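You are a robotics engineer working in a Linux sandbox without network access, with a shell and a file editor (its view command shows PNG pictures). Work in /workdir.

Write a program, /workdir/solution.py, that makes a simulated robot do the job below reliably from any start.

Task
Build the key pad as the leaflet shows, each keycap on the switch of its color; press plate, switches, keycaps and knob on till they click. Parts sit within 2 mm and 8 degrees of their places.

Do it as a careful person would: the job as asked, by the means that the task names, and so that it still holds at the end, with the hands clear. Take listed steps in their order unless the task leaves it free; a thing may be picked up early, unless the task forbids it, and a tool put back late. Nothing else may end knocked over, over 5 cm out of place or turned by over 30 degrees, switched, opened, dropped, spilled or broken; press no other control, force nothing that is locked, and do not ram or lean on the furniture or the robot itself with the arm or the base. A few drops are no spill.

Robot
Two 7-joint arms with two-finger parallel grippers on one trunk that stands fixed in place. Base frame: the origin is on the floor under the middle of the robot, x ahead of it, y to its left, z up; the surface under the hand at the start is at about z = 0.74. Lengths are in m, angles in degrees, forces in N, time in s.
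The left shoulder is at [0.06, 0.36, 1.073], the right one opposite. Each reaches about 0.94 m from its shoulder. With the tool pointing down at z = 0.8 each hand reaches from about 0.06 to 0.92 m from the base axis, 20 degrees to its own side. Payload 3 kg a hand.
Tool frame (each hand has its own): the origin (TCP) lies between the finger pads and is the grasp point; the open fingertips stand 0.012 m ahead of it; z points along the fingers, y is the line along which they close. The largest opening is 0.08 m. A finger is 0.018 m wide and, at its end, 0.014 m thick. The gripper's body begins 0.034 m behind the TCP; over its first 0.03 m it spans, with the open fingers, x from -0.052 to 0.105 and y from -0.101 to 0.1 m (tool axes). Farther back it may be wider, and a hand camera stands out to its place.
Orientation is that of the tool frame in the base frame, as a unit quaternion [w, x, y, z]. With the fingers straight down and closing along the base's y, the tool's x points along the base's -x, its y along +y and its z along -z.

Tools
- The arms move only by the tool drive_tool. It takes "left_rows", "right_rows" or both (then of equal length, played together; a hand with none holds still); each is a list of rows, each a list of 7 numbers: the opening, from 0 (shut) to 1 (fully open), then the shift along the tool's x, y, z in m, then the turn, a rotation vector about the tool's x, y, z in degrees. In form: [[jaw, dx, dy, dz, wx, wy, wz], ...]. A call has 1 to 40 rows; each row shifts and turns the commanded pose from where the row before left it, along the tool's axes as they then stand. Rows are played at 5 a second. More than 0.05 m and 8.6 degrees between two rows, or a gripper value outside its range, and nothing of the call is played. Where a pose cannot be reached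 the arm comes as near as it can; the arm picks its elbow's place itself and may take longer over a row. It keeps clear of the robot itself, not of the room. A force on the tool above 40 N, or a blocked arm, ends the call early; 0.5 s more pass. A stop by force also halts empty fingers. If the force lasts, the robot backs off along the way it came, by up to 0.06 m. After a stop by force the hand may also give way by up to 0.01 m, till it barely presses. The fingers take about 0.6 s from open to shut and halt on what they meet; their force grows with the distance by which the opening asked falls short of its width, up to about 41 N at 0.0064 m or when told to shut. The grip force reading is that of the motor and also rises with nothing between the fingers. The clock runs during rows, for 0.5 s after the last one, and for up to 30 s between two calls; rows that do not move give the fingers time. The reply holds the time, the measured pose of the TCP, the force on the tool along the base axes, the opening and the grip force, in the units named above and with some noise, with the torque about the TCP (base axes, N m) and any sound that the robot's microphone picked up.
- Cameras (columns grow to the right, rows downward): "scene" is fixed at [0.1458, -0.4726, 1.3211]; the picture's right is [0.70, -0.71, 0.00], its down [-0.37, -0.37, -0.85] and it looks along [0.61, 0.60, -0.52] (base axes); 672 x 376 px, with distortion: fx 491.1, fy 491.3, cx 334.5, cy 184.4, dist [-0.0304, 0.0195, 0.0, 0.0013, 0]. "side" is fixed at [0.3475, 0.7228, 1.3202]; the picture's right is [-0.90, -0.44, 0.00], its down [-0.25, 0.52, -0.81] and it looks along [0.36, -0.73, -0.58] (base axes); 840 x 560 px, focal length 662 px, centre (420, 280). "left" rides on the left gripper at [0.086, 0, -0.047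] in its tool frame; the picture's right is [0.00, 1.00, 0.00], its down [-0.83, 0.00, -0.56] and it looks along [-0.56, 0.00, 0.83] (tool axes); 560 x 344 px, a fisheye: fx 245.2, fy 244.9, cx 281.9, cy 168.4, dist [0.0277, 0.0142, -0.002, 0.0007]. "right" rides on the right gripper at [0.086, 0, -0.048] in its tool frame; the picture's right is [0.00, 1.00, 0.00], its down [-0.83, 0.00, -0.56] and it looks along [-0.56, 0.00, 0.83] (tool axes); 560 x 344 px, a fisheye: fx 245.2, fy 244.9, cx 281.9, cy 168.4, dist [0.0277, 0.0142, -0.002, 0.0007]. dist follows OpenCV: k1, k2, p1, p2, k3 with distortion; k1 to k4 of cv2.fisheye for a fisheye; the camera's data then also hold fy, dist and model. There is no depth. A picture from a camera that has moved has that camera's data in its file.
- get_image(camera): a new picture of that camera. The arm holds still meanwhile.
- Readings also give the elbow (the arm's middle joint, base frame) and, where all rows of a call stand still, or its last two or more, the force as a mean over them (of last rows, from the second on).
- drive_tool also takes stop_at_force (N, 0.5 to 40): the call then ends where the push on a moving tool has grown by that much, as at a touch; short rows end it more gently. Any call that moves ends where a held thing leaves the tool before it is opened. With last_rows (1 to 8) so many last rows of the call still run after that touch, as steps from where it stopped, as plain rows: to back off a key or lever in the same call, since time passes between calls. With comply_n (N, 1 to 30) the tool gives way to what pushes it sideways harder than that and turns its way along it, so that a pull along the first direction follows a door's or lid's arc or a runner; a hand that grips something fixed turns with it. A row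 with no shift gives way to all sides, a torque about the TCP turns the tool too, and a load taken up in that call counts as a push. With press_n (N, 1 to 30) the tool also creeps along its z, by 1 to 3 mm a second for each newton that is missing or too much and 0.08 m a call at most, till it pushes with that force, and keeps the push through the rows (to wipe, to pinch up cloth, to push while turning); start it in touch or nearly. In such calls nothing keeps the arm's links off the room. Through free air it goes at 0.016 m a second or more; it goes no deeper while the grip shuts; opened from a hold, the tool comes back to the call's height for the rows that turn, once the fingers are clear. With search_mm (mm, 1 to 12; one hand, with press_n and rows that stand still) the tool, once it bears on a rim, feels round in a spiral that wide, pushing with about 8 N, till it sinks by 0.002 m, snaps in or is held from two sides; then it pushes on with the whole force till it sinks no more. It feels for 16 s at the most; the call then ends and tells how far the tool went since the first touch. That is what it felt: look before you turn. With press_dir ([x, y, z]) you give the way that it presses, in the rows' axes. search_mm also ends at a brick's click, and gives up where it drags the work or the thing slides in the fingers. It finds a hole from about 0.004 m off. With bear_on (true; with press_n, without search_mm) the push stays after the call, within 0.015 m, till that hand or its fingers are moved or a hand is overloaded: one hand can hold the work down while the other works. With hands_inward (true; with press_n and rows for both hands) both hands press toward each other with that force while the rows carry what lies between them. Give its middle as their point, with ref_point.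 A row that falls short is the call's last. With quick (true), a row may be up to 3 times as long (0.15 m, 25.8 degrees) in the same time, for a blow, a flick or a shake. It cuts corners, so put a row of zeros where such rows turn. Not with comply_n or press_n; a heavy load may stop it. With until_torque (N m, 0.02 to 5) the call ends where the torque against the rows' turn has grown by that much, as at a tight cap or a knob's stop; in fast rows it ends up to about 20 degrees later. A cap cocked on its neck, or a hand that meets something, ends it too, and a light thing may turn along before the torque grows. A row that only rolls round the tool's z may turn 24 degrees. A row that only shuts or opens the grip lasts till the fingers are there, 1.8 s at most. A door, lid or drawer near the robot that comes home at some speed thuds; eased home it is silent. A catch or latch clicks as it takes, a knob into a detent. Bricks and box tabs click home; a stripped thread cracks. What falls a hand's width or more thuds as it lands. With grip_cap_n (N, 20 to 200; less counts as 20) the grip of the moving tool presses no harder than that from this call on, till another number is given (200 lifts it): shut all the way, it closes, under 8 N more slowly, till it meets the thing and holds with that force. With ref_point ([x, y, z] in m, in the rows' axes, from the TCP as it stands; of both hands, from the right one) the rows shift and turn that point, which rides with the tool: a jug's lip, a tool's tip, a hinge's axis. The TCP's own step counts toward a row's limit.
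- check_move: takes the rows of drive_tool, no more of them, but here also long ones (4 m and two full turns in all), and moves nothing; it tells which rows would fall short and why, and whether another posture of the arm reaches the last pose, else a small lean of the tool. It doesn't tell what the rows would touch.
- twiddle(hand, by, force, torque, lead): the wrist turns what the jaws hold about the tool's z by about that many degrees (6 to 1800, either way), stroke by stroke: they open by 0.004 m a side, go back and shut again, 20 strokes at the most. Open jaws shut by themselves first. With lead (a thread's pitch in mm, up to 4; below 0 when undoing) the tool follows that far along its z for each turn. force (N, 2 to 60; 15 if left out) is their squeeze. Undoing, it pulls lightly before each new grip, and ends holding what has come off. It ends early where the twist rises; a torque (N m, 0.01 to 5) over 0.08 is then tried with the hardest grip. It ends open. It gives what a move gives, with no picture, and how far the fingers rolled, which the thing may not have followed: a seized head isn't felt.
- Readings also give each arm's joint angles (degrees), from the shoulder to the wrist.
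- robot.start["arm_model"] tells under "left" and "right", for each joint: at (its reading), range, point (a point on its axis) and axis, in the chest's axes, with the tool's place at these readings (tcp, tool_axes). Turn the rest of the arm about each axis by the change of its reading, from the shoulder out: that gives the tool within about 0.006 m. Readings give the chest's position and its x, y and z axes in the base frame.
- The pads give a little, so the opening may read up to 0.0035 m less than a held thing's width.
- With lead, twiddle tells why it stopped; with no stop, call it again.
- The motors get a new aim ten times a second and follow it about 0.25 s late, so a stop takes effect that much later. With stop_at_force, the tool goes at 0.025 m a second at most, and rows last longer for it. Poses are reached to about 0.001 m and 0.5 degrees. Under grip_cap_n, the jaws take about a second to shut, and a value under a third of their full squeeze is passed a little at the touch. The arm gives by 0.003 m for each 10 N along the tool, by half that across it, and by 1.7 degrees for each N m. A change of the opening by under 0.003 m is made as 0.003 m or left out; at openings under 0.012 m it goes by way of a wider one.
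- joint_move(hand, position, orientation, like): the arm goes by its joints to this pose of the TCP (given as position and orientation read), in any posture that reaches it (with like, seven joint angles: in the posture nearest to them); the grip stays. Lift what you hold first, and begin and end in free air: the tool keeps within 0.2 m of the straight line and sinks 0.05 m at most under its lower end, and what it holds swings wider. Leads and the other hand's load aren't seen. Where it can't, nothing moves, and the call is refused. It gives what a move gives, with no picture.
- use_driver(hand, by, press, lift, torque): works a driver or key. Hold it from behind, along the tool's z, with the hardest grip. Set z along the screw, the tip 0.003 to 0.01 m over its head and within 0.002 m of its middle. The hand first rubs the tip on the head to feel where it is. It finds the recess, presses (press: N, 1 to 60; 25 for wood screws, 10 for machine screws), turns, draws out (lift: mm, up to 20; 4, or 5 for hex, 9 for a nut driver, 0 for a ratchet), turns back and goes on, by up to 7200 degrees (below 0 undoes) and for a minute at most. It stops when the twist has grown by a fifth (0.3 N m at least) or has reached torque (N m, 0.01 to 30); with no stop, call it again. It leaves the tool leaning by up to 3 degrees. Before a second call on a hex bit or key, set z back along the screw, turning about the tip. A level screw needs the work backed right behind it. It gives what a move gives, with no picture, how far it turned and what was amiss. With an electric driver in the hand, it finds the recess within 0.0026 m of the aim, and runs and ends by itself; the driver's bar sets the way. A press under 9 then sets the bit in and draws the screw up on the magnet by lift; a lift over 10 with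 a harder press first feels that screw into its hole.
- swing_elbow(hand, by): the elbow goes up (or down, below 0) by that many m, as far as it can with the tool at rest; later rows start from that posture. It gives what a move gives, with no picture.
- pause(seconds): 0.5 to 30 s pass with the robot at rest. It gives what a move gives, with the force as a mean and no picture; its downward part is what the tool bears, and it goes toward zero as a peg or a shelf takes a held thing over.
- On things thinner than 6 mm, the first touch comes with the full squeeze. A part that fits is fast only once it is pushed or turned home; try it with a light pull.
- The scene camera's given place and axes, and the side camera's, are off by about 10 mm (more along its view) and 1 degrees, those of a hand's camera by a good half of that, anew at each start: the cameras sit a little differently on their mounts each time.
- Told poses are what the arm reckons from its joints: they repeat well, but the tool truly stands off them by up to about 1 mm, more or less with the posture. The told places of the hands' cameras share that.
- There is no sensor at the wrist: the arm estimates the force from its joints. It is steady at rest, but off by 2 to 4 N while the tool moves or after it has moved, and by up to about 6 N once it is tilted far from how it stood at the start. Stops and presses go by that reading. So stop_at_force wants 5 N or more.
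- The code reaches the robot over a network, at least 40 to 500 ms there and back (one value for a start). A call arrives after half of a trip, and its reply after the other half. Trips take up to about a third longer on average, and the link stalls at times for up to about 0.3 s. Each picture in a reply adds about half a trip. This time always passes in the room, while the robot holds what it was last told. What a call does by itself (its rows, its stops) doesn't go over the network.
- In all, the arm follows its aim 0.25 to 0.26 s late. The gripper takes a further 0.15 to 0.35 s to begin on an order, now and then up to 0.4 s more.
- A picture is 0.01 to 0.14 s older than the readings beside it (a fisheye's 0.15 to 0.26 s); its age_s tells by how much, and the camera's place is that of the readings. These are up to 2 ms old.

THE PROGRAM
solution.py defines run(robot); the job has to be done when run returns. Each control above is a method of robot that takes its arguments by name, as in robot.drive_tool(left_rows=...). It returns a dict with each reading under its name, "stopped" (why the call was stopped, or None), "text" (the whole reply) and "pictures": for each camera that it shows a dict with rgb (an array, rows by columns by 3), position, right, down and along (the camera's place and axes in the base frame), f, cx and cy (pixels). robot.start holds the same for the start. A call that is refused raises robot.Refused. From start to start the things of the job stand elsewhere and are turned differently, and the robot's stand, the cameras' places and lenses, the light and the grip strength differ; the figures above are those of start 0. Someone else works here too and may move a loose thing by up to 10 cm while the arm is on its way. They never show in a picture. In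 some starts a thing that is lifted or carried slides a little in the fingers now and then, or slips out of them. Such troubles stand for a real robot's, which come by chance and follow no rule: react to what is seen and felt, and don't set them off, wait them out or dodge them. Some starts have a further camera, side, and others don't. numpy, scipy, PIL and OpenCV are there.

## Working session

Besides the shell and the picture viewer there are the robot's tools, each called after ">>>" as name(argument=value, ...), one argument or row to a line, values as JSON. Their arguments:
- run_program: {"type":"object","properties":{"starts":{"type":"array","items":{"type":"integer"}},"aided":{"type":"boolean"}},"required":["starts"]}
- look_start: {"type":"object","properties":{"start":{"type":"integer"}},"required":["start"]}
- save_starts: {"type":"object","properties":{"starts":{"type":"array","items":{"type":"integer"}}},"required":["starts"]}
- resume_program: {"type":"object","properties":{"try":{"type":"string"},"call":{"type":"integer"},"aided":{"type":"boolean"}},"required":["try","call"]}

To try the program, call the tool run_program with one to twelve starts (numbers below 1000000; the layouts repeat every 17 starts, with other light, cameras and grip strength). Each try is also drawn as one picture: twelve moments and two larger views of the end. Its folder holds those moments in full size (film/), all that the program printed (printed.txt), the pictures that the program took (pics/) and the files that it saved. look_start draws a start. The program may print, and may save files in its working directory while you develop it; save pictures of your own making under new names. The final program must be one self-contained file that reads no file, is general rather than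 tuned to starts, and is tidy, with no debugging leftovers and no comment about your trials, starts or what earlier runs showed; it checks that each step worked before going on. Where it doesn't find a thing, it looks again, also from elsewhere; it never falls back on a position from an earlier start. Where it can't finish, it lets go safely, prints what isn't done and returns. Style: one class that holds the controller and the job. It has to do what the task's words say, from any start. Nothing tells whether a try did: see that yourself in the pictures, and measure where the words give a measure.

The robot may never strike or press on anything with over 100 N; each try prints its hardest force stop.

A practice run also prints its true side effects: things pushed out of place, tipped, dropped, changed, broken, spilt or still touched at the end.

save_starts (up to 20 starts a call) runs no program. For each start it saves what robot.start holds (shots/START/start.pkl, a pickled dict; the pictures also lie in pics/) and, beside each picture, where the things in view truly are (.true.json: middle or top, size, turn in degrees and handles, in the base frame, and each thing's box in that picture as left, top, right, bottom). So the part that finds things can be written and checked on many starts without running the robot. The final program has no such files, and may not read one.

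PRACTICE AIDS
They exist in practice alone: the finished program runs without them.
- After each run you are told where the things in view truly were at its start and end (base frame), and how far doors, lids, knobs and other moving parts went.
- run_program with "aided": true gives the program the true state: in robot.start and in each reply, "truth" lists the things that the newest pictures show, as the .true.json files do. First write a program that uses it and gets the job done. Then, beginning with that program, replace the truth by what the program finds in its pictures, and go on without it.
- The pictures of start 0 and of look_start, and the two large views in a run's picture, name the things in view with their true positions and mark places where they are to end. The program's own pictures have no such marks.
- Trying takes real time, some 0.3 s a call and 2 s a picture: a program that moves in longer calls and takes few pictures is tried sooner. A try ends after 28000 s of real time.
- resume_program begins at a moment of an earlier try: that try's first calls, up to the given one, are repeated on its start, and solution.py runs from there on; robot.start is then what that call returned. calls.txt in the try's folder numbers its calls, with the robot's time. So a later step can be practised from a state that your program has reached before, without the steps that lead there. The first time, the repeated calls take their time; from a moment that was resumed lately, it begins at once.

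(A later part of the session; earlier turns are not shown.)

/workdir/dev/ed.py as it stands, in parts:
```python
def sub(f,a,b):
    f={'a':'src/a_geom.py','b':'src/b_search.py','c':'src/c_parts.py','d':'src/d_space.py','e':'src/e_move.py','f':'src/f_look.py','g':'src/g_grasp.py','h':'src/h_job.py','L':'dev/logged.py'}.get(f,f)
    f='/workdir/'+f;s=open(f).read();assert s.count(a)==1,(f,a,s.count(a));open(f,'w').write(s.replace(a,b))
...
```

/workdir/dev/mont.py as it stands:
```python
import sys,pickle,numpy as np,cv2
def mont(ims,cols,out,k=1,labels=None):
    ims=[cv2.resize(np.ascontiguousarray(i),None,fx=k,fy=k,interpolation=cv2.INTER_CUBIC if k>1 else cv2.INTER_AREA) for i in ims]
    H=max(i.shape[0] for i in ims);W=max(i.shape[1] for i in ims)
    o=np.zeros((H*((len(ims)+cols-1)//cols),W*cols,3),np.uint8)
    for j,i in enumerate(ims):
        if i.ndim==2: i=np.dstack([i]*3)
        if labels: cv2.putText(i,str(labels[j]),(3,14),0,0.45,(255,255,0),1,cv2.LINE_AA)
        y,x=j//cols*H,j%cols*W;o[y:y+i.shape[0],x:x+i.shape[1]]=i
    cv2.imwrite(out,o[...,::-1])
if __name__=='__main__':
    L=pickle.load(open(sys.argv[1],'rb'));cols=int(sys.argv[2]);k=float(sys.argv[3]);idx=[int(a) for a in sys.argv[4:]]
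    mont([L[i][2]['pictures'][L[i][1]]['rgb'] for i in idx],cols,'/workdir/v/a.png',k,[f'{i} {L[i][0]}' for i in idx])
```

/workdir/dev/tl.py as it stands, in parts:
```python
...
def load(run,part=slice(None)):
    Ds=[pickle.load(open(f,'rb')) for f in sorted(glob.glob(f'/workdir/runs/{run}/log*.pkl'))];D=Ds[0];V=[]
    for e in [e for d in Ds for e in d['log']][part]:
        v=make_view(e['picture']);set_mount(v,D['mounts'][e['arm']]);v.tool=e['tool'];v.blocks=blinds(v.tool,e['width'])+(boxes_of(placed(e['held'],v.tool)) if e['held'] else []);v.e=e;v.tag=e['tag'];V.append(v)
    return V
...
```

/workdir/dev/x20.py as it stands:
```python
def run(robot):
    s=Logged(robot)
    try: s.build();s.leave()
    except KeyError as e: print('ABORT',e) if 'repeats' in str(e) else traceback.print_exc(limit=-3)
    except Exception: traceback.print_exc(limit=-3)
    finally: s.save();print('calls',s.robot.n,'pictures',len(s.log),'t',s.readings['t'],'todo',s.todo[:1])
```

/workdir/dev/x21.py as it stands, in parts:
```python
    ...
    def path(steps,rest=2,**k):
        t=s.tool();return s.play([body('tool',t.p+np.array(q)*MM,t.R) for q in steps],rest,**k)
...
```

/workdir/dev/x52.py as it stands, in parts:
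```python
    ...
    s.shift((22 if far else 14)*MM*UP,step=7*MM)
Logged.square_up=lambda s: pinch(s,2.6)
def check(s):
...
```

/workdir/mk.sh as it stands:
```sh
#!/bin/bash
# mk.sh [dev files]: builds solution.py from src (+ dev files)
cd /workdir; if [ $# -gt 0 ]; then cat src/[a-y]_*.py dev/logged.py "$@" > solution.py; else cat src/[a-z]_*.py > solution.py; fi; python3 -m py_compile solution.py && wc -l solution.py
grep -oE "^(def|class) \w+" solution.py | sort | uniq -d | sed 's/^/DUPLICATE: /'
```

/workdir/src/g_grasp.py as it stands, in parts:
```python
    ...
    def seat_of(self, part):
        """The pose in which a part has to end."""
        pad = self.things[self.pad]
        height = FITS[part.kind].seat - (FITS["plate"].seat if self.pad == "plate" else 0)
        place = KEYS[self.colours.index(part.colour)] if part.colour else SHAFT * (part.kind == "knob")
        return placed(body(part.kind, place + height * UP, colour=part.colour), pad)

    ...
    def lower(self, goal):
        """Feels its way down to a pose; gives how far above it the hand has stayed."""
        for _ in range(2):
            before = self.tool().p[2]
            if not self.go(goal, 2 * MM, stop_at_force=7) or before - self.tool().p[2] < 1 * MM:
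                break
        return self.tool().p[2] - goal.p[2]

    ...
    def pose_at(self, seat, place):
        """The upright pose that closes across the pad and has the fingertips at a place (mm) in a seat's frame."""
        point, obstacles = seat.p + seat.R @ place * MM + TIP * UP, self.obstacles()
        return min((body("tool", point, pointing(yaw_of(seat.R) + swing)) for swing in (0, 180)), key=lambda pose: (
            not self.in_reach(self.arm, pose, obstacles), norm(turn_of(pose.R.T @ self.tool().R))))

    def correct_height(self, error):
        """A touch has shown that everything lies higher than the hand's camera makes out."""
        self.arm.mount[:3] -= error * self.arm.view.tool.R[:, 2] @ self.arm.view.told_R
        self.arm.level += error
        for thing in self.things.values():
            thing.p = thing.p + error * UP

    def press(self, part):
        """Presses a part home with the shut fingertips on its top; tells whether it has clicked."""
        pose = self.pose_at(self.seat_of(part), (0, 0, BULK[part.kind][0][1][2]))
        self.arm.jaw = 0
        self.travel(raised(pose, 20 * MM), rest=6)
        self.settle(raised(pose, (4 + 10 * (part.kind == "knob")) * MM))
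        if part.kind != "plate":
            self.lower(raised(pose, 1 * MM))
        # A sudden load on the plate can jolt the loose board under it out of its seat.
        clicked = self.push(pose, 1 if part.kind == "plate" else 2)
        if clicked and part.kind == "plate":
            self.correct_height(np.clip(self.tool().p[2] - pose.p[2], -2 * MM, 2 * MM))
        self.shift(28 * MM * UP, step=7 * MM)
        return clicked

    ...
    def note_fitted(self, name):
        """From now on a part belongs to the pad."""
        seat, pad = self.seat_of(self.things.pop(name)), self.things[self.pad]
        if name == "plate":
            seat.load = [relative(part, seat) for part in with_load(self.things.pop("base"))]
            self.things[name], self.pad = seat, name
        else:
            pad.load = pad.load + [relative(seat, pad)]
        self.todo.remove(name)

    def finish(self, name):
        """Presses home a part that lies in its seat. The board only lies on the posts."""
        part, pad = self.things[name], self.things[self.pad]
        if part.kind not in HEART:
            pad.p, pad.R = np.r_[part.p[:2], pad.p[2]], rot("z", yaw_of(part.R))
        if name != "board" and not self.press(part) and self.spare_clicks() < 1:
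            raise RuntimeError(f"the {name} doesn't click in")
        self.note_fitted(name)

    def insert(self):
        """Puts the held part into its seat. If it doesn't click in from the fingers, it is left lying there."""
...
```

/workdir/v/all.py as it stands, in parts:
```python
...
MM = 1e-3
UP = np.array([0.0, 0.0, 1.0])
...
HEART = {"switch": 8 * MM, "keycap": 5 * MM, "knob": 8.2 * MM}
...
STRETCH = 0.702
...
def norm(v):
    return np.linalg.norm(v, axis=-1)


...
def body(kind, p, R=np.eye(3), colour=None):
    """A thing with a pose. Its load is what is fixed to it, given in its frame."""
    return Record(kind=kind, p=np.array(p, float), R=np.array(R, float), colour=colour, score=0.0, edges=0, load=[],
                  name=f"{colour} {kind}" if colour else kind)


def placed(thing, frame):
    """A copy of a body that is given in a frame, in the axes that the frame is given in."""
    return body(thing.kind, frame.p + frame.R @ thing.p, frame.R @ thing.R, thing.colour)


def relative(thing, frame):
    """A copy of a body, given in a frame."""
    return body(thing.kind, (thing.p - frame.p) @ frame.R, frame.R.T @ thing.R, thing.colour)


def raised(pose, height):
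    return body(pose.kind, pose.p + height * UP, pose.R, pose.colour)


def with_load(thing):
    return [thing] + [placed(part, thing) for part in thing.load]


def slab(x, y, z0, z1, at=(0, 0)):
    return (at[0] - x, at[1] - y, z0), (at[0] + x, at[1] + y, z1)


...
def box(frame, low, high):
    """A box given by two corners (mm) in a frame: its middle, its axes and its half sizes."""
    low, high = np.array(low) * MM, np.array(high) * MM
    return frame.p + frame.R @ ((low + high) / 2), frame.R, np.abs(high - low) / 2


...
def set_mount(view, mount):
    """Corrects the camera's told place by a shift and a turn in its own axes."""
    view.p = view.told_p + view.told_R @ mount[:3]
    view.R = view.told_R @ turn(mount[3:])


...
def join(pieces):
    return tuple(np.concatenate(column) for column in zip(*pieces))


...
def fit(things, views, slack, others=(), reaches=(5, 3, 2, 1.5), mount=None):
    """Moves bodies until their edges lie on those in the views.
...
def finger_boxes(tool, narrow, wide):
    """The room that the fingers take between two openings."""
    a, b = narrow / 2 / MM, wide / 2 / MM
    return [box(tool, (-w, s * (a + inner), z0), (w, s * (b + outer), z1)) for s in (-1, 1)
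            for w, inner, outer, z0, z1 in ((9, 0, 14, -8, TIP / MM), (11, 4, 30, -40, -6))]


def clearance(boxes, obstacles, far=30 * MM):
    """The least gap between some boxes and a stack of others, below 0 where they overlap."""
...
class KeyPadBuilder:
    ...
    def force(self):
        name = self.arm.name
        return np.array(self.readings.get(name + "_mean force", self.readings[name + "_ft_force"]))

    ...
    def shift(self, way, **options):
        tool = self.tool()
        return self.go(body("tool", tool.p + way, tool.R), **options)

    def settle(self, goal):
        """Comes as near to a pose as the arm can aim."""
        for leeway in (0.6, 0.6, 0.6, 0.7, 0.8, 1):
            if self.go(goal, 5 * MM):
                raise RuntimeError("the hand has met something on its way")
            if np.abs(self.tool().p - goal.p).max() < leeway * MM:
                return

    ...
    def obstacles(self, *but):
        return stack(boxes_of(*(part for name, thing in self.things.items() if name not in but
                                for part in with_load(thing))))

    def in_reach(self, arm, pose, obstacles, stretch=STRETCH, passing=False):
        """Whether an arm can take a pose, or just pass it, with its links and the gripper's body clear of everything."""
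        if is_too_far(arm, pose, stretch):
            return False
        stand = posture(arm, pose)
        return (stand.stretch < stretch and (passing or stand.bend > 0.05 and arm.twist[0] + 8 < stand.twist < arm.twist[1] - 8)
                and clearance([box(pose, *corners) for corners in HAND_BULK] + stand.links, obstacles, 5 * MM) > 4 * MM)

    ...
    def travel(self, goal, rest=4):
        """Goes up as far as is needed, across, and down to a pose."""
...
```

```bash
cd /workdir/dev; cat > t_boff.py <<'E'
import sys
from tl import *
def offs(v):
    e=v.e;pad=copy(e['things']['plate'])
    if norm(v.p-pad.p)>.2: return
    set_mount(v,e['mount'])
    fit([pad],[v],(3,3,2,.3,.3,2),(),(8,5,3,2,1.5))
    if pad.score<.7: return
    b=placed(body('board',[0,0,-.005]),pad);oth=[p for p in with_load(pad) if p.kind in HEART]
    wall=Record(**vars(v))
    wall.blocks=v.blocks+[box(pad,*slab(66,3.5,-3,0,(0,y))) for y in(-25.5,25.5)]+[box(pad,*slab(66,8,-3,0))]+[box(pad,*slab(6,29,-3,0,(x,0))) for x in(-52,-26,0,26)]
    fit([b],[wall],(2,2,0,0,0,0),oth,(3,2,1.5))
    if b.edges>=14: return relative(b,pad).p[:2]*1e3,(v.p-pad.p)@pad.R
if __name__=='__main__':
  for run in sys.argv[1:]:
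    try: V=load(run,slice(0,90))
    except Exception as e: continue
    out=[]
    for k,v in enumerate(V):
        e=v.e
        if e['pad']!='plate' or v.tag not in('line_up','locate') or e['arm']!=e['builder'] or 'switch' not in e['todo'][0]: continue
        o=offs(v)
        if o and len(out)<6: out.append('%5.2f,%5.2f%s'%(*o[0],'<>'[int(o[1][0]>e['things']['plate'].p[0]*0-.013)]))
    if out: print(run.ljust(12),' '.join(out),flush=True)
E
python3 t_boff.py $(cd ../runs; ls -d 037_* 041_* 049_* 061_* 067_* 069_* 072_*) 2>&1
```

```text
037_start0   -0.11,-0.33<  0.33,-0.28<  0.10, 0.78<  0.25,-0.55<  0.24,-0.32<
037_start1   -0.15, 0.66<  0.12, 0.46< -0.11, 0.62< -0.02, 0.68< -0.15, 0.66< -0.25, 0.50<
037_start10   0.70, 0.46>  0.80, 0.52>  0.81, 0.52>  0.77, 0.42>  0.65, 0.22>  0.66, 0.31>
037_start12   0.64,-0.26>  0.66,-0.30>  0.75,-0.32>  0.71,-0.30>  0.76,-0.30>
037_start14  -0.61,-0.12< -0.45,-0.01< -0.45,-0.07< -0.66,-0.26<
037_start3   -0.02, 0.57<  0.11, 0.53< -0.00, 0.59<  0.03, 0.53<
037_start5    0.06,-0.36<  0.04,-0.35<  0.26,-0.37<  0.11,-0.58< -0.04,-0.60<
037_start9    0.09, 0.29>  0.15, 0.34>  0.23, 0.30>  0.13, 0.14> -0.02, 0.29>  0.30, 0.23>
041_start4   -0.02, 0.43<  0.08, 0.39<  0.14, 0.35<  0.01, 0.33<  0.22, 0.36<
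041_start6    0.60, 0.61>  0.77, 0.65>  0.69, 0.48>  0.59, 0.55>  0.59, 0.21>
041_start7    0.19, 0.35>  0.17, 0.41>  0.11, 0.39>  0.20, 0.20>  0.20, 0.24>
049_start11  -0.13,-0.21<  0.11,-0.13<  0.11,-0.21<
049_start13   0.09, 0.55<  0.10, 0.46<  0.26, 0.38<  0.03, 0.50< -0.02, 0.58<
049_start15  -0.14, 0.12<  0.04, 0.12<  0.07, 0.02<  0.07,-0.22<  0.08,-0.17<
049_start16   0.68, 0.38>  0.67, 0.47>  0.95, 0.44>
049_start17  -0.30, 0.49< -0.00, 0.42<  0.01, 0.37<  0.09, 0.38< -0.09, 0.34<
061_start11   0.04,-0.19<  0.20,-0.22<  0.30,-0.24<
061_start13  -0.44, 0.40< -0.34, 0.42< -0.30, 0.40< -0.43, 0.42<
061_start19  -0.05, 0.12<  0.17, 0.02<  0.23, 0.02<  0.13,-0.15<  0.25,-0.19<
061_start23  -0.38, 0.58< -0.05, 0.74< -0.07, 0.66< -0.24, 0.60<
061_start25   0.29, 0.53>  0.05, 0.65>  0.17, 0.56>  0.28, 0.27>
061_start27   0.67, 0.17>  0.59, 0.24>  0.79, 0.20>  0.69,-0.04>  0.49,-0.14>
067_start18   0.01, 0.28<  0.00, 0.21<  0.19, 0.21< -0.02,-0.15<  0.15, 0.34<
067_start22   0.02,-0.16< -0.08,-0.09< -0.06, 0.03<
067_start29   0.08,-0.24>  0.16,-0.13>  0.06,-0.14>  0.09,-0.43>  0.05,-0.33>
067_start33   0.15,-0.30>  0.11,-0.17>  0.23,-0.03>  0.18,-0.41>
067_start34   0.06, 0.45<  0.10, 0.45<  0.17, 0.59< -0.01, 0.28<
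069_start0    0.25,-0.47>  0.19,-0.33>  0.24,-0.48>  0.25,-0.32>  0.25,-0.48>  0.25,-0.31>
069_start13  -0.27,-0.01< -0.34, 0.38< -0.28,-0.02< -0.35, 0.34< -0.30,-0.02< -0.38, 0.38<
069_start16   0.49, 0.06>  0.50,-0.70>  0.49, 0.13>  0.50,-0.65>  0.49, 0.12>  0.48,-0.63>
069_start2   -0.47,-0.51< -0.32, 0.49< -0.40,-0.43< -0.34, 0.49< -0.39,-0.40< -0.38, 0.45<
069_start20   0.95,-0.03>  0.13,-0.11<  0.84,-0.02>  0.10,-0.10<  0.91,-0.02>  0.10,-0.10<
069_start26  -0.48,-0.00<  0.29,-0.14> -0.50, 0.00<  0.34,-0.16> -0.52,-0.01<  0.58,-0.16>
069_start28   0.12, 0.36<  0.84, 0.39>  0.30, 0.34<  0.80, 0.40>  0.19, 0.36<  0.84, 0.36>
069_start8   -0.40, 0.13< -0.51,-0.05< -0.42, 0.16< -0.53,-0.04< -0.48, 0.13< -0.53,-0.06<
072_start0    0.61,-0.41>  0.70,-0.21>  0.62,-0.39>  0.70,-0.20>  0.60,-0.44>  0.71,-0.21>
072_start13  -0.51,-0.58< -0.50,-0.92< -0.49,-0.60< -0.49,-0.88< -0.50,-0.59< -0.51,-0.89<
072_start16   0.17, 0.07>  0.15,-0.67>  0.18, 0.02>  0.11,-0.71>  0.19, 0.04>  0.11,-0.69>
072_start19   0.09,-0.05<  0.19, 0.40<  0.07,-0.02<  0.18, 0.37<  0.05,-0.05<  0.18, 0.39<
072_start2   -0.05,-0.06<  0.00, 0.55< -0.02,-0.07<  0.01, 0.59< -0.01,-0.04< -0.01, 0.68<
072_start25  -0.06, 0.12< -0.11,-0.20<  0.03, 0.15< -0.17,-0.07<  0.09, 0.14< -0.18,-0.00<
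072_start26  -0.13, 0.34<  0.79, 0.43> -0.16, 0.38<  0.66, 0.44> -0.12, 0.35<  0.51, 0.42>
072_start33   0.56, 0.39>  0.59,-1.06>  0.56, 0.42>  0.56,-0.71>  0.53, 0.42>  0.60,-0.80>
072_start8    0.41,-0.28< -0.03,-0.28<  0.64,-0.28< -0.01,-0.30<  0.36,-0.29< -0.01,-0.29<
```

```bash
cd /workdir/dev; cat > t_b2.py <<'E'
from t_boff import *
for run in sys.argv[1:]:
    V=[v for v in load(run,slice(0,85)) if v.e['pad']=='plate' and v.tag=='locate'];O=[]
    for a,b in zip(V[::2],V[1::2]):
        o=[offs(a),offs(b)]
        O.append('%5.2f,%5.2f'%tuple((o[0][0]+o[1][0])/2) if o[0] and o[1] else '     -     ')
    print(run,'first',O[0]);print('  nudged ',' '.join(O[1:17:2]));print('  treated',' '.join(O[2:18:2]))
E
python3 t_b2.py 074_start0 074_start13 074_start16 074_start8 074_start26
```

```text
074_start0 first  0.48, 0.09
  nudged   0.10, 0.05  0.56,-0.58  0.06,-0.56  0.72, 0.09  0.09, 0.01  0.71,-0.57  0.06,-0.61  0.71, 0.07
  treated  0.38,-0.21  0.46,-0.26  0.31,-0.18  0.36,-0.30  0.49,-0.20  0.63,-0.21  0.40,-0.17  0.39,-0.21
074_start13 first -0.43, 0.21
  nudged  -0.51, 0.24  0.09,-0.74 -0.51,-0.76  0.08, 0.22 -0.52, 0.22  0.09,-0.73 -0.50,-0.71  0.03, 0.18
  treated -0.19,-0.26 -0.17,-0.34 -0.26,-0.31 -0.02,-0.18 -0.10,-0.28 -0.04,-0.24 -0.19,-0.37 -0.09,-0.25
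074_start16 first  0.70,-0.16
  nudged   0.05, 0.15  0.70,-0.35  0.07,-0.36  0.66,-0.02  0.06, 0.14  0.69,-0.36  0.04,-0.37  0.67, 0.08
  treated  0.70,-0.12  0.51,-0.03  0.64,-0.07  0.48,-0.18  0.35,-0.08  0.29, 0.01  0.39,-0.13  0.47,-0.12
074_start8 first -0.48, 0.08
  nudged  -0.51, 0.09  0.34,-0.53 -0.55,-0.58  0.37, 0.11 -0.52, 0.10  0.28,-0.53 -0.51,-0.59  0.40, 0.09
  treated -0.16,-0.17 -0.16,-0.18 -0.21,-0.25 -0.26,-0.18 -0.24,-0.17 -0.21,-0.14 -0.06,-0.16 -0.26,-0.17
074_start26 first  0.31,-0.03
  nudged   1.01, 0.56  0.57,-0.06  0.38,-0.04  0.56, 0.55  0.34, 0.56  0.53,-0.04  0.29, 0.01  0.54, 0.54
  treated  0.03, 0.19  0.17,-0.04  0.22, 0.31  0.54, 0.36  0.09, 0.34  0.20, 0.29  0.39, 0.37  0.15, 0.26
```

```bash
cd /workdir; cat dev/ed.py; cat > v/e1.py <<'E'
import sys;sys.path.insert(0,'/workdir/dev')
from ed import *
sub('g','''    def correct_height(self, error):''','''    def centre_board(self):
        """Pushes both ends of plate and board flush with the side of the fingers, which centres the loose board.

        A board that is left at the end of its play can jam there when the pad is pressed.
        """
        seat, around = self.seat_of(body("plate", 0 * UP)), self.obstacles("base", "plate")
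        self.arm.jaw = 0
        for end, stroke in ((1, 8 * MM), (-1, 5 * MM)):
            pose, way = self.pose_at(seat, (80 * end, 0, -8.3)), -end * seat.R[:, 0]
            if clearance(finger_boxes(pose, 0, 0), around) > 1.5 * MM and self.in_reach(self.arm, pose, around, STRETCH + 0.008):
                self.travel(raised(pose, 22 * MM), rest=6)
                self.settle(raised(pose, 12 * MM))
                if self.lower(pose) < 2.5 * MM:
                    self.shift(2 * MM * UP * (self.force()[2] > 4))
                    self.shift(way * stroke, step=MM, stop_at_force=10)
                    self.shift(-way * 3 * MM)
                self.shift(22 * MM * UP, step=7 * MM)

    def correct_height(self, error):''')
sub('g','''        if name != "board" and not self.press(part)''','''        if name == "plate":
            self.centre_board()
        if name != "board" and not self.press(part)''')
sub('g','''        # A sudden load on the plate can jolt the loose board under it out of its seat.
''','')
sub('L','square_up','centre_board')
E
python3 v/e1.py; grep -n "def press" -A16 src/g_grasp.py; grep -n "correct_height\|< lower" runs/074_start*/trace.txt | grep ">" | cut -c1-100
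```

```text
def sub(f,a,b):
    f={'a':'src/a_geom.py','b':'src/b_search.py','c':'src/c_parts.py','d':'src/d_space.py','e':'src/e_move.py','f':'src/f_look.py','g':'src/g_grasp.py','h':'src/h_job.py','L':'dev/logged.py'}.get(f,f)
    f='/workdir/'+f;s=open(f).read();assert s.count(a)==1,(f,a,s.count(a));open(f,'w').write(s.replace(a,b))
def between(f,a,b,new):
    f={'a':'src/a_geom.py','b':'src/b_search.py','c':'src/c_parts.py','d':'src/d_space.py','e':'src/e_move.py','f':'src/f_look.py','g':'src/g_grasp.py','h':'src/h_job.py','L':'dev/logged.py'}.get(f,f)
    f='/workdir/'+f;s=open(f).read();i=s.index(a);j=s.index(b,i+1) if b else len(s);open(f,'w').write(s[:i]+new+s[j:])
422:    def press(self, part):
423-        """Presses a part home with the shut fingertips on its top; tells whether it has clicked."""
424-        pose = self.pose_at(self.seat_of(part), (0, 0, BULK[part.kind][0][1][2]))
425-        self.arm.jaw = 0
426-        self.travel(raised(pose, 20 * MM), rest=6)
427-        self.settle(raised(pose, (4 + 10 * (part.kind == "knob")) * MM))
428-        if part.kind != "plate":
429-            self.lower(raised(pose, 1 * MM))
430-        clicked = self.push(pose, 1 if part.kind == "plate" else 2)
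431-        if clicked and part.kind == "plate":
432-            self.correct_height(np.clip(self.tool().p[2] - pose.p[2], -2 * MM, 2 * MM))
433-        self.shift(28 * MM * UP, step=7 * MM)
434-        return clicked
435-
436-    def feel_in(self, pose, rolled):
437-        """Lowers the held part into its seat, rubbing it lightly round on a rim; tells whether it has sunk in.
438-
runs/074_start0/trace.txt:147: 100   25   170       > correct_height [-6.897e-05]
runs/074_start13/trace.txt:154: 107   25   197       > correct_height [0.0005303]
runs/074_start16/trace.txt:156: 109   25   201       > correct_height [0.001479]
runs/074_start19/trace.txt:154: 107   25   210       > correct_height [0.0004419]
runs/074_start2/trace.txt:160: 113   25   216       > correct_height [-3.174e-05]
runs/074_start25/trace.txt:164: 117   25   212       > correct_height [0.00143]
runs/074_start26/trace.txt:154: 107   25   182       > correct_height [0.0008721]
runs/074_start8/trace.txt:158: 111   25   207       > correct_height [0.0006631]
```

```bash
cd /workdir; cat > v/e1.py <<'E'
import sys;sys.path.insert(0,'/workdir/dev')
from ed import *
sub('g','(80 * end, 0, -8.3)','(80 * end, 0, -7.7)')
sub('g','''                    self.shift(2 * MM * UP * (self.force()[2] > 4))
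''','')
sub('g','if self.lower(pose) < 2.5 * MM:','if self.lower(pose) < 2 * MM:')
E
python3 v/e1.py
./mk.sh dev/x20.py
```

```text
1993 solution.py
```

>>> run_program(
  starts=[20,26,28,21,24,31,32,40,35,30],
  aided=true,
)

```text
start 20: the program ran to its end; ended at 2003 s after 1148 calls; force stops 12, the hardest at 45 N; side effects: none; picture: runs/075_start20/film.png
truly, at the start (base frame, m): pad base middle [0.72, 0.118, 0.754], turned -87.0 degrees; pad circuit board middle [0.746, 0.308, 0.768], turned -92.0 degrees; switch plate middle [0.651, 0.312, 0.757], turned -92.0 degrees; red switch middle [0.607, -0.064, 0.752], turned 87.0 degrees; yellow switch middle [0.615, -0.125, 0.752], turned -90.0 degrees; blue switch middle [0.658, -0.161, 0.752], turned -8.0 degrees; green switch middle [0.646, -0.045, 0.752], turned -38.0 degrees; orange switch middle [0.684, 0.009, 0.748], turned 90.0 degrees; purple switch middle [0.615, -0.081, 0.752], turned -90.0 degrees; red keycap middle [0.608, -0.156, 0.749], turned -7.0 degrees; yellow keycap middle [0.685, -0.082, 0.749], turned 14.0 degrees; blue keycap middle [0.739, -0.026, 0.749], turned 11.0 degrees; green keycap middle [0.722, -0.096, 0.749], turned 85.0 degrees; orange keycap middle [0.677, -0.126, 0.749], turned -29.0 degrees; purple keycap middle [0.68, -0.045, 0.749], turned -165.0 degrees; volume knob middle [0.733, -0.162, 0.752], turned 115.0 degrees
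truly, at the end (base frame, m): pad base middle [0.718, 0.117, 0.754], turned -86.0 degrees; pad circuit board middle [0.718, 0.115, 0.769], turned -85.0 degrees; switch plate middle [0.718, 0.117, 0.763], turned -86.0 degrees; red switch middle [0.73, 0.157, 0.768], turned 94.0 degrees; yellow switch middle [0.732, 0.131, 0.768], turned -86.0 degrees; blue switch middle [0.734, 0.105, 0.768], turned 4.0 degrees; green switch middle [0.7, 0.155, 0.768], turned -86.0 degrees; orange switch middle [0.702, 0.129, 0.768], turned -176.0 degrees; purple switch middle [0.704, 0.103, 0.768], turned -176.0 degrees; red keycap middle [0.73, 0.157, 0.776], turned 94.0 degrees; yellow keycap middle [0.732, 0.131, 0.776], turned 4.0 degrees; blue keycap middle [0.734, 0.105, 0.776], turned 4.0 degrees; green keycap middle [0.7, 0.155, 0.776], turned -176.0 degrees; orange keycap middle [0.702, 0.129, 0.776], turned 4.0 degrees; purple keycap middle [0.704, 0.103, 0.776], turned -86.0 degrees; volume knob middle [0.722, 0.069, 0.777], turned 115.0 degrees
324 orange switch has slipped out of the fingers.
The key pad is built.
calls 1148 pictures 150 t 2002.7 todo []

start 26: the program ran to its end; ended at 1733 s after 857 calls; force stops 0; side effects: none; picture: runs/075_start26/film.png
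truly, at the start (base frame, m): pad base middle [0.714, -0.223, 0.754], turned -90.0 degrees; pad circuit board middle [0.667, -0.479, 0.767], turned 55.0 degrees; switch plate middle [0.758, -0.416, 0.757], turned 89.0 degrees; red switch middle [0.737, -0.019, 0.752], turned 90.0 degrees; yellow switch middle [0.642, 0.055, 0.752], turned -91.0 degrees; blue switch middle [0.78, -0.017, 0.752], turned 8.0 degrees; green switch middle [0.73, 0.014, 0.752], turned 70.0 degrees; orange switch middle [0.826, 0.077, 0.749], turned 54.0 degrees; purple switch middle [0.746, 0.07, 0.752], turned 141.0 degrees; red keycap middle [0.686, -0.019, 0.749], turned 90.0 degrees; yellow keycap middle [0.768, 0.021, 0.749], turned 92.0 degrees; blue keycap middle [0.638, -0.063, 0.749], turned 90.0 degrees; green keycap middle [0.791, -0.078, 0.749], turned 23.0 degrees; orange keycap middle [0.686, 0.025, 0.749], turned 90.0 degrees; purple keycap middle [0.725, -0.08, 0.749], turned 62.0 degrees; volume knob middle [0.71, 0.063, 0.752], turned 90.0 degrees
truly, at the end (base frame, m): pad base middle [0.718, -0.224, 0.754], turned -89.0 degrees; pad circuit board middle [0.718, -0.224, 0.77], turned 91.0 degrees; switch plate middle [0.718, -0.224, 0.763], turned 91.0 degrees; red switch middle [0.703, -0.263, 0.768], turned 91.0 degrees; yellow switch middle [0.703, -0.237, 0.768], turned -89.0 degrees; blue switch middle [0.703, -0.211, 0.768], turned 1.0 degrees; green switch middle [0.733, -0.263, 0.768], turned 0.0 degrees; orange switch middle [0.733, -0.237, 0.768], turned 91.0 degrees; purple switch middle [0.733, -0.211, 0.768], turned -180.0 degrees; red keycap middle [0.703, -0.263, 0.776], turned 91.0 degrees; yellow keycap middle [0.703, -0.237, 0.776], turned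 180.0 degrees; blue keycap middle [0.703, -0.211, 0.776], turned 90.0 degrees; green keycap middle [0.733, -0.263, 0.776], turned -90.0 degrees; orange keycap middle [0.733, -0.237, 0.776], turned 90.0 degrees; purple keycap middle [0.733, -0.211, 0.776], turned 0.0 degrees; volume knob middle [0.717, -0.178, 0.778], turned 82.0 degrees
266 green switch is not where it was.
The key pad is built.
calls 857 pictures 136 t 1732.9 todo []

start 28: the program ran to its end; ended at 2114 s after 947 calls; force stops 0; side effects: none; picture: runs/075_start28/film.png
truly, at the start (base frame, m): pad base middle [0.704, -0.112, 0.754], turned -64.0 degrees; pad circuit board middle [0.664, -0.3, 0.768], turned 90.0 degrees; switch plate middle [0.759, -0.299, 0.757], turned 90.0 degrees; red switch middle [0.738, 0.051, 0.752], turned 136.0 degrees; yellow switch middle [0.739, 0.163, 0.752], turned 70.0 degrees; blue switch middle [0.726, 0.086, 0.752], turned 1.0 degrees; green switch middle [0.826, 0.023, 0.749], turned -120.0 degrees; orange switch middle [0.792, 0.172, 0.752], turned -22.0 degrees; purple switch middle [0.786, 0.04, 0.752], turned -2.0 degrees; red keycap middle [0.638, 0.023, 0.749], turned -96.0 degrees; yellow keycap middle [0.638, 0.125, 0.749], turned 90.0 degrees; blue keycap middle [0.593, 0.164, 0.745], turned 4.0 degrees; green keycap middle [0.728, 0.019, 0.749], turned -4.0 degrees; orange keycap middle [0.701, 0.122, 0.749], turned -41.0 degrees; purple keycap middle [0.686, 0.037, 0.749], turned 90.0 degrees; volume knob middle [0.777, 0.076, 0.752], turned -90.0 degrees
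truly, at the end (base frame, m): pad base middle [0.704, -0.111, 0.754], turned -64.0 degrees; pad circuit board middle [0.704, -0.111, 0.77], turned 116.0 degrees; switch plate middle [0.704, -0.111, 0.763], turned 116.0 degrees; red switch middle [0.708, -0.152, 0.768], turned -154.0 degrees; yellow switch middle [0.697, -0.129, 0.768], turned 26.0 degrees; blue switch middle [0.685, -0.106, 0.768], turned 116.0 degrees; green switch middle [0.735, -0.139, 0.768], turned -153.0 degrees; orange switch middle [0.724, -0.116, 0.768], turned 26.0 degrees; purple switch middle [0.712, -0.093, 0.768], turned 116.0 degrees; red keycap middle [0.708, -0.152, 0.776], turned -154.0 degrees; yellow keycap middle [0.697, -0.129, 0.776], turned -64.0 degrees; blue keycap middle [0.685, -0.106, 0.776], turned 116.0 degrees; green keycap middle [0.735, -0.139, 0.776], turned -64.0 degrees; orange keycap middle [0.724, -0.116, 0.776], turned 26.0 degrees; purple keycap middle [0.712, -0.093, 0.776], turned 117.0 degrees; volume knob middle [0.683, -0.069, 0.778], turned -100.0 degrees
The key pad is built.
calls 947 pictures 135 t 2113.6 todo []

start 21: the program ran to its end; ended at 1303 s after 685 calls; force stops 0; side effects: none; picture: runs/075_start21/film.png
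truly, at the start (base frame, m): pad base middle [0.637, -0.224, 0.754], turned 172.0 degrees; pad circuit board middle [0.61, -0.404, 0.768], turned 89.0 degrees; switch plate middle [0.705, -0.405, 0.757], turned 89.0 degrees; red switch middle [0.75, -0.026, 0.752], turned -5.0 degrees; yellow switch middle [0.735, 0.025, 0.752], turned 90.0 degrees; blue switch middle [0.703, -0.002, 0.752], turned 122.0 degrees; green switch middle [0.735, -0.063, 0.752], turned 90.0 degrees; orange switch middle [0.774, -0.098, 0.748], turned -127.0 degrees; purple switch middle [0.593, 0.073, 0.752], turned 162.0 degrees; red keycap middle [0.663, 0.003, 0.749], turned -123.0 degrees; yellow keycap middle [0.717, 0.071, 0.749], turned -1.0 degrees; blue keycap middle [0.645, 0.07, 0.749], turned 163.0 degrees; green keycap middle [0.678, -0.036, 0.749], turned 24.0 degrees; orange keycap middle [0.604, 0.037, 0.749], turned -150.0 degrees; purple keycap middle [0.741, -0.109, 0.745], turned -85.0 degrees; volume knob middle [0.601, -0.024, 0.752], turned -14.0 degrees
truly, at the end (base frame, m): pad base middle [0.642, -0.219, 0.754], turned 172.0 degrees; pad circuit board middle [0.643, -0.219, 0.77], turned -8.0 degrees; switch plate middle [0.642, -0.219, 0.763], turned -8.0 degrees; red switch middle [0.606, -0.199, 0.768], turned -8.0 degrees; yellow switch middle [0.632, -0.202, 0.768], turned -98.0 degrees; blue switch middle [0.657, -0.206, 0.768], turned 82.0 degrees; green switch middle [0.602, -0.228, 0.768], turned 81.0 degrees; orange switch middle [0.627, -0.232, 0.768], turned 82.0 degrees; purple switch middle [0.653, -0.236, 0.768], turned 81.0 degrees; red keycap middle [0.606, -0.199, 0.776], turned 172.0 degrees; yellow keycap middle [0.632, -0.202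, 0.776], turned -98.0 degrees; blue keycap middle [0.657, -0.206, 0.776], turned 82.0 degrees; green keycap middle [0.602, -0.228, 0.776], turned -8.0 degrees; orange keycap middle [0.627, -0.232, 0.776], turned 81.0 degrees; purple keycap middle [0.653, -0.236, 0.776], turned -99.0 degrees; volume knob middle [0.688, -0.226, 0.778], turned -86.0 degrees
193 yellow switch has slipped out of the fingers.
The key pad is built.
calls 685 pictures 102 t 1303.1 todo []

start 24: the program ran to its end; ended at 1967 s after 1002 calls; force stops 0; side effects: none; picture: runs/075_start24/film.png
truly, at the start (base frame, m): pad base middle [0.696, -0.146, 0.754], turned -29.0 degrees; pad circuit board middle [0.647, -0.447, 0.764], turned -102.0 degrees; switch plate middle [0.755, -0.365, 0.757], turned 90.0 degrees; red switch middle [0.793, 0.121, 0.752], turned 40.0 degrees; yellow switch middle [0.597, 0.064, 0.748], turned -180.0 degrees; blue switch middle [0.68, 0.039, 0.752], turned 72.0 degrees; green switch middle [0.769, 0.027, 0.752], turned 81.0 degrees; orange switch middle [0.758, -0.027, 0.752], turned 150.0 degrees; purple switch middle [0.661, 0.074, 0.752], turned 9.0 degrees; red keycap middle [0.801, 0.071, 0.749], turned -103.0 degrees; yellow keycap middle [0.586, -0.054, 0.745], turned -156.0 degrees; blue keycap middle [0.719, 0.029, 0.749], turned -69.0 degrees; green keycap middle [0.732, 0.069, 0.749], turned 25.0 degrees; orange keycap middle [0.654, 0.114, 0.749], turned 109.0 degrees; purple keycap middle [0.683, -0.03, 0.749], turned -179.0 degrees; volume knob middle [0.748, 0.119, 0.752], turned -161.0 degrees
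truly, at the end (base frame, m): pad base middle [0.698, -0.146, 0.754], turned -30.0 degrees; pad circuit board middle [0.699, -0.145, 0.77], turned -30.0 degrees; switch plate middle [0.698, -0.146, 0.763], turned -30.0 degrees; red switch middle [0.672, -0.113, 0.768], turned 60.0 degrees; yellow switch middle [0.694, -0.126, 0.768], turned -120.0 degrees; blue switch middle [0.717, -0.139, 0.768], turned 60.0 degrees; green switch middle [0.657, -0.139, 0.768], turned 150.0 degrees; orange switch middle [0.679, -0.152, 0.768], turned -120.0 degrees; purple switch middle [0.702, -0.165, 0.768], turned 60.0 degrees; red keycap middle [0.672, -0.113, 0.776], turned -30.0 degrees; yellow keycap middle [0.694, -0.126, 0.776], turned -119.0 degrees; blue keycap middle [0.717, -0.139, 0.776], turned -29.0 degrees; green keycap middle [0.657, -0.139, 0.776], turned -29.0 degrees; orange keycap middle [0.679, -0.152, 0.776], turned -30.0 degrees; purple keycap middle [0.702, -0.165, 0.776], turned 150.0 degrees; volume knob middle [0.739, -0.168, 0.778], turned -111.0 degrees
551 yellow keycap has slipped out of the fingers.
The key pad is built.
calls 1002 pictures 158 t 1966.6 todo []

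start 31: the program ran to its end; ended at 1885 s after 856 calls; force stops 0; side effects: none; picture: runs/075_start31/film.png
truly, at the start (base frame, m): pad base middle [0.613, -0.122, 0.754], turned -83.0 degrees; pad circuit board middle [0.61, -0.29, 0.767], turned -60.0 degrees; switch plate middle [0.705, -0.315, 0.757], turned 90.0 degrees; red switch middle [0.594, 0.165, 0.752], turned -25.0 degrees; yellow switch middle [0.592, 0.122, 0.752], turned 56.0 degrees; blue switch middle [0.687, 0.125, 0.752], turned 90.0 degrees; green switch middle [0.612, 0.031, 0.752], turned -24.0 degrees; orange switch middle [0.775, 0.051, 0.748], turned 76.0 degrees; purple switch middle [0.776, 0.118, 0.749], turned -122.0 degrees; red keycap middle [0.776, 0.083, 0.745], turned -4.0 degrees; yellow keycap middle [0.719, 0.168, 0.749], turned 50.0 degrees; blue keycap middle [0.703, 0.034, 0.749], turned 30.0 degrees; green keycap middle [0.602, 0.07, 0.749], turned -31.0 degrees; orange keycap middle [0.646, 0.159, 0.749], turned -154.0 degrees; purple keycap middle [0.663, 0.078, 0.749], turned -13.0 degrees; volume knob middle [0.726, 0.116, 0.752], turned -136.0 degrees
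truly, at the end (base frame, m): pad base middle [0.614, -0.122, 0.754], turned -83.0 degrees; pad circuit board middle [0.614, -0.122, 0.77], turned 97.0 degrees; switch plate middle [0.614, -0.122, 0.763], turned 97.0 degrees; red switch middle [0.604, -0.163, 0.768], turned 7.0 degrees; yellow switch middle [0.601, -0.137, 0.768], turned 98.0 degrees; blue switch middle [0.598, -0.111, 0.768], turned 97.0 degrees; green switch middle [0.634, -0.159, 0.768], turned 7.0 degrees; orange switch middle [0.631, -0.133, 0.768], turned 97.0 degrees; purple switch middle [0.627, -0.108, 0.768], turned 7.0 degrees; red keycap middle [0.604, -0.163, 0.776], turned 7.0 degrees; yellow keycap middle [0.601, -0.137, 0.776], turned -173.0 degrees; blue keycap middle [0.598, -0.111, 0.776], turned 7.0 degrees; green keycap middle [0.634, -0.159, 0.776], turned -82.0 degrees; orange keycap middle [0.631, -0.133, 0.776], turned -173.0 degrees; purple keycap middle [0.627, -0.108, 0.776], turned -83.0 degrees; volume knob middle [0.608, -0.077, 0.778], turned -135.0 degrees
412 purple switch is not where it was.
442 purple switch has slipped out of the fingers.
The key pad is built.
calls 856 pictures 137 t 1884.7 todo []

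start 32: the program ran to its end; ended at 1968 s after 950 calls; force stops 0; side effects: none; picture: runs/075_start32/film.png
truly, at the start (base frame, m): pad base middle [0.701, 0.12, 0.754], turned -111.0 degrees; pad circuit board middle [0.74, 0.315, 0.768], turned -90.0 degrees; switch plate middle [0.645, 0.315, 0.757], turned -90.0 degrees; red switch middle [0.738, -0.12, 0.752], turned -62.0 degrees; yellow switch middle [0.784, -0.131, 0.752], turned -5.0 degrees; blue switch middle [0.806, -0.01, 0.749], turned 33.0 degrees; green switch middle [0.599, -0.131, 0.752], turned 138.0 degrees; orange switch middle [0.699, -0.076, 0.752], turned -179.0 degrees; purple switch middle [0.701, 0.006, 0.749], turned -133.0 degrees; red keycap middle [0.771, -0.153, 0.749], turned -178.0 degrees; yellow keycap middle [0.773, -0.085, 0.749], turned -22.0 degrees; blue keycap middle [0.697, -0.127, 0.749], turned 86.0 degrees; green keycap middle [0.762, -0.022, 0.749], turned 0.0 degrees; orange keycap middle [0.745, -0.158, 0.749], turned 74.0 degrees; purple keycap middle [0.657, -0.117, 0.749], turned 108.0 degrees; volume knob middle [0.568, -0.076, 0.748], turned -26.0 degrees
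truly, at the end (base frame, m): pad base middle [0.705, 0.117, 0.754], turned -111.0 degrees; pad circuit board middle [0.705, 0.117, 0.77], turned -111.0 degrees; switch plate middle [0.705, 0.117, 0.763], turned -111.0 degrees; red switch middle [0.733, 0.148, 0.768], turned -111.0 degrees; yellow switch middle [0.724, 0.124, 0.768], turned -21.0 degrees; blue switch middle [0.714, 0.1, 0.768], turned -21.0 degrees; green switch middle [0.705, 0.159, 0.768], turned 159.0 degrees; orange switch middle [0.696, 0.135, 0.768], turned 159.0 degrees; purple switch middle [0.686, 0.11, 0.768], turned -111.0 degrees; red keycap middle [0.733, 0.148, 0.776], turned 159.0 degrees; yellow keycap middle [0.724, 0.124, 0.776], turned -21.0 degrees; blue keycap middle [0.714, 0.1, 0.776], turned 69.0 degrees; green keycap middle [0.705, 0.159, 0.776], turned 69.0 degrees; orange keycap middle [0.696, 0.135, 0.776], turned 68.0 degrees; purple keycap middle [0.686, 0.11, 0.776], turned 159.0 degrees; volume knob middle [0.688, 0.074, 0.778], turned -116.0 degrees
489 Trouble: a finger has met something beside the purple switch.
The key pad is built.
calls 950 pictures 141 t 1967.7 todo []

start 40: the program ran to its end; ended at 2853 s after 1213 calls; force stops 0; side effects: none; picture: runs/075_start40/film.png
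truly, at the start (base frame, m): pad base middle [0.71, -0.095, 0.754], turned -74.0 degrees; pad circuit board middle [0.661, -0.295, 0.768], turned 135.0 degrees; switch plate middle [0.757, -0.317, 0.757], turned 97.0 degrees; red switch middle [0.665, 0.157, 0.752], turned 84.0 degrees; yellow switch middle [0.802, 0.131, 0.752], turned 150.0 degrees; blue switch middle [0.826, 0.012, 0.749], turned -63.0 degrees; green switch middle [0.688, 0.024, 0.752], turned 85.0 degrees; orange switch middle [0.74, 0.056, 0.752], turned -145.0 degrees; purple switch middle [0.8, 0.17, 0.752], turned -104.0 degrees; red keycap middle [0.629, 0.146, 0.749], turned -79.0 degrees; yellow keycap middle [0.629, 0.023, 0.749], turned -56.0 degrees; blue keycap middle [0.624, 0.077, 0.749], turned 148.0 degrees; green keycap middle [0.759, 0.167, 0.749], turned -66.0 degrees; orange keycap middle [0.686, 0.125, 0.749], turned 90.0 degrees; purple keycap middle [0.749, 0.115, 0.749], turned -89.0 degrees; volume knob middle [0.71, 0.163, 0.752], turned 90.0 degrees
truly, at the end (base frame, m): pad base middle [0.725, -0.096, 0.754], turned -71.0 degrees; pad circuit board middle [0.726, -0.096, 0.77], turned 109.0 degrees; switch plate middle [0.725, -0.096, 0.763], turned 109.0 degrees; red switch middle [0.724, -0.138, 0.768], turned 109.0 degrees; yellow switch middle [0.715, -0.113, 0.768], turned 109.0 degrees; blue switch middle [0.707, -0.089, 0.768], turned 19.0 degrees; green switch middle [0.752, -0.128, 0.768], turned 109.0 degrees; orange switch middle [0.744, -0.103, 0.768], turned -71.0 degrees; purple switch middle [0.735, -0.079, 0.768], turned -71.0 degrees; red keycap middle [0.724, -0.138, 0.776], turned -71.0 degrees; yellow keycap middle [0.715, -0.113, 0.776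], turned -71.0 degrees; blue keycap middle [0.707, -0.089, 0.776], turned 109.0 degrees; green keycap middle [0.752, -0.128, 0.776], turned -162.0 degrees; orange keycap middle [0.744, -0.103, 0.776], turned 19.0 degrees; purple keycap middle [0.735, -0.079, 0.776], turned -161.0 degrees; volume knob middle [0.711, -0.053, 0.778], turned 112.0 degrees
758 fingers have not taken hold of the blue keycap.
The key pad is built.
calls 1213 pictures 180 t 2852.8 todo []

start 35: the program ran to its end; ended at 2020 s after 883 calls; force stops 0; side effects: none; picture: runs/075_start35/film.png
truly, at the start (base frame, m): pad base middle [0.735, -0.081, 0.754], turned -10.0 degrees; pad circuit board middle [0.626, -0.395, 0.765], turned 86.0 degrees; switch plate middle [0.745, -0.33, 0.757], turned 86.0 degrees; red switch middle [0.722, 0.029, 0.752], turned 130.0 degrees; yellow switch middle [0.8, 0.136, 0.752], turned 57.0 degrees; blue switch middle [0.748, 0.153, 0.752], turned -152.0 degrees; green switch middle [0.785, 0.037, 0.752], turned 90.0 degrees; orange switch middle [0.791, 0.172, 0.752], turned 42.0 degrees; purple switch middle [0.785, 0.081, 0.752], turned 90.0 degrees; red keycap middle [0.699, 0.084, 0.749], turned 31.0 degrees; yellow keycap middle [0.638, 0.125, 0.749], turned 90.0 degrees; blue keycap middle [0.638, 0.037, 0.749], turned 90.0 degrees; green keycap middle [0.638, 0.081, 0.749], turned 90.0 degrees; orange keycap middle [0.631, 0.165, 0.749], turned 70.0 degrees; purple keycap middle [0.73, -0.005, 0.745], turned -93.0 degrees; volume knob middle [0.698, 0.153, 0.752], turned 107.0 degrees
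truly, at the end (base frame, m): pad base middle [0.734, -0.081, 0.754], turned -10.0 degrees; pad circuit board middle [0.734, -0.081, 0.77], turned -10.0 degrees; switch plate middle [0.734, -0.081, 0.763], turned -10.0 degrees; red switch middle [0.698, -0.06, 0.768], turned -10.0 degrees; yellow switch middle [0.724, -0.064, 0.768], turned -10.0 degrees; blue switch middle [0.749, -0.069, 0.768], turned 80.0 degrees; green switch middle [0.693, -0.089, 0.768], turned -10.0 degrees; orange switch middle [0.719, -0.094, 0.768], turned -10.0 degrees; purple switch middle [0.744, -0.098, 0.768], turned -10.0 degrees; red keycap middle [0.698, -0.06, 0.776], turned -100.0 degrees; yellow keycap middle [0.724, -0.064, 0.776], turned -10.0 degrees; blue keycap middle [0.749, -0.069, 0.776], turned -10.0 degrees; green keycap middle [0.693, -0.089, 0.776], turned -10.0 degrees; orange keycap middle [0.719, -0.094, 0.776], turned -10.0 degrees; purple keycap middle [0.744, -0.098, 0.776], turned -100.0 degrees; volume knob middle [0.78, -0.089, 0.778], turned 51.0 degrees
The key pad is built.
calls 883 pictures 134 t 2019.9 todo []

start 30: the program ran to its end; ended at 1856 s after 862 calls; force stops 0; side effects: none; picture: runs/075_start30/film.png
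truly, at the start (base frame, m): pad base middle [0.698, -0.241, 0.754], turned 159.0 degrees; pad circuit board middle [0.651, -0.433, 0.766], turned 173.0 degrees; switch plate middle [0.759, -0.415, 0.757], turned 91.0 degrees; red switch middle [0.789, -0.028, 0.752], turned 178.0 degrees; yellow switch middle [0.785, 0.025, 0.752], turned 90.0 degrees; blue switch middle [0.598, -0.101, 0.748], turned -38.0 degrees; green switch middle [0.696, -0.013, 0.752], turned -177.0 degrees; orange switch middle [0.755, -0.068, 0.752], turned -66.0 degrees; purple switch middle [0.748, 0.069, 0.752], turned 2.0 degrees; red keycap middle [0.638, -0.026, 0.749], turned 72.0 degrees; yellow keycap middle [0.625, 0.057, 0.749], turned -94.0 degrees; blue keycap middle [0.638, -0.063, 0.749], turned 90.0 degrees; green keycap middle [0.79, 0.061, 0.749], turned -155.0 degrees; orange keycap middle [0.797, -0.072, 0.749], turned -21.0 degrees; purple keycap middle [0.686, -0.063, 0.749], turned 90.0 degrees; volume knob middle [0.749, -0.021, 0.752], turned -176.0 degrees
truly, at the end (base frame, m): pad base middle [0.698, -0.243, 0.754], turned 159.0 degrees; pad circuit board middle [0.698, -0.243, 0.77], turned -21.0 degrees; switch plate middle [0.698, -0.243, 0.763], turned -21.0 degrees; red switch middle [0.667, -0.215, 0.768], turned 69.0 degrees; yellow switch middle [0.691, -0.224, 0.768], turned -21.0 degrees; blue switch middle [0.715, -0.234, 0.768], turned -21.0 degrees; green switch middle [0.656, -0.243, 0.768], turned 69.0 degrees; orange switch middle [0.68, -0.252, 0.768], turned 159.0 degrees; purple switch middle [0.705, -0.262, 0.768], turned -111.0 degrees; red keycap middle [0.667, -0.215, 0.776], turned -21.0 degrees; yellow keycap middle [0.691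, -0.224, 0.776], turned -112.0 degrees; blue keycap middle [0.715, -0.234, 0.776], turned -21.0 degrees; green keycap middle [0.656, -0.243, 0.776], turned -112.0 degrees; orange keycap middle [0.68, -0.252, 0.776], turned -22.0 degrees; purple keycap middle [0.705, -0.262, 0.776], turned 69.0 degrees; volume knob middle [0.741, -0.26, 0.778], turned 114.0 degrees
The key pad is built.
calls 862 pictures 125 t 1856.2 todo []
```

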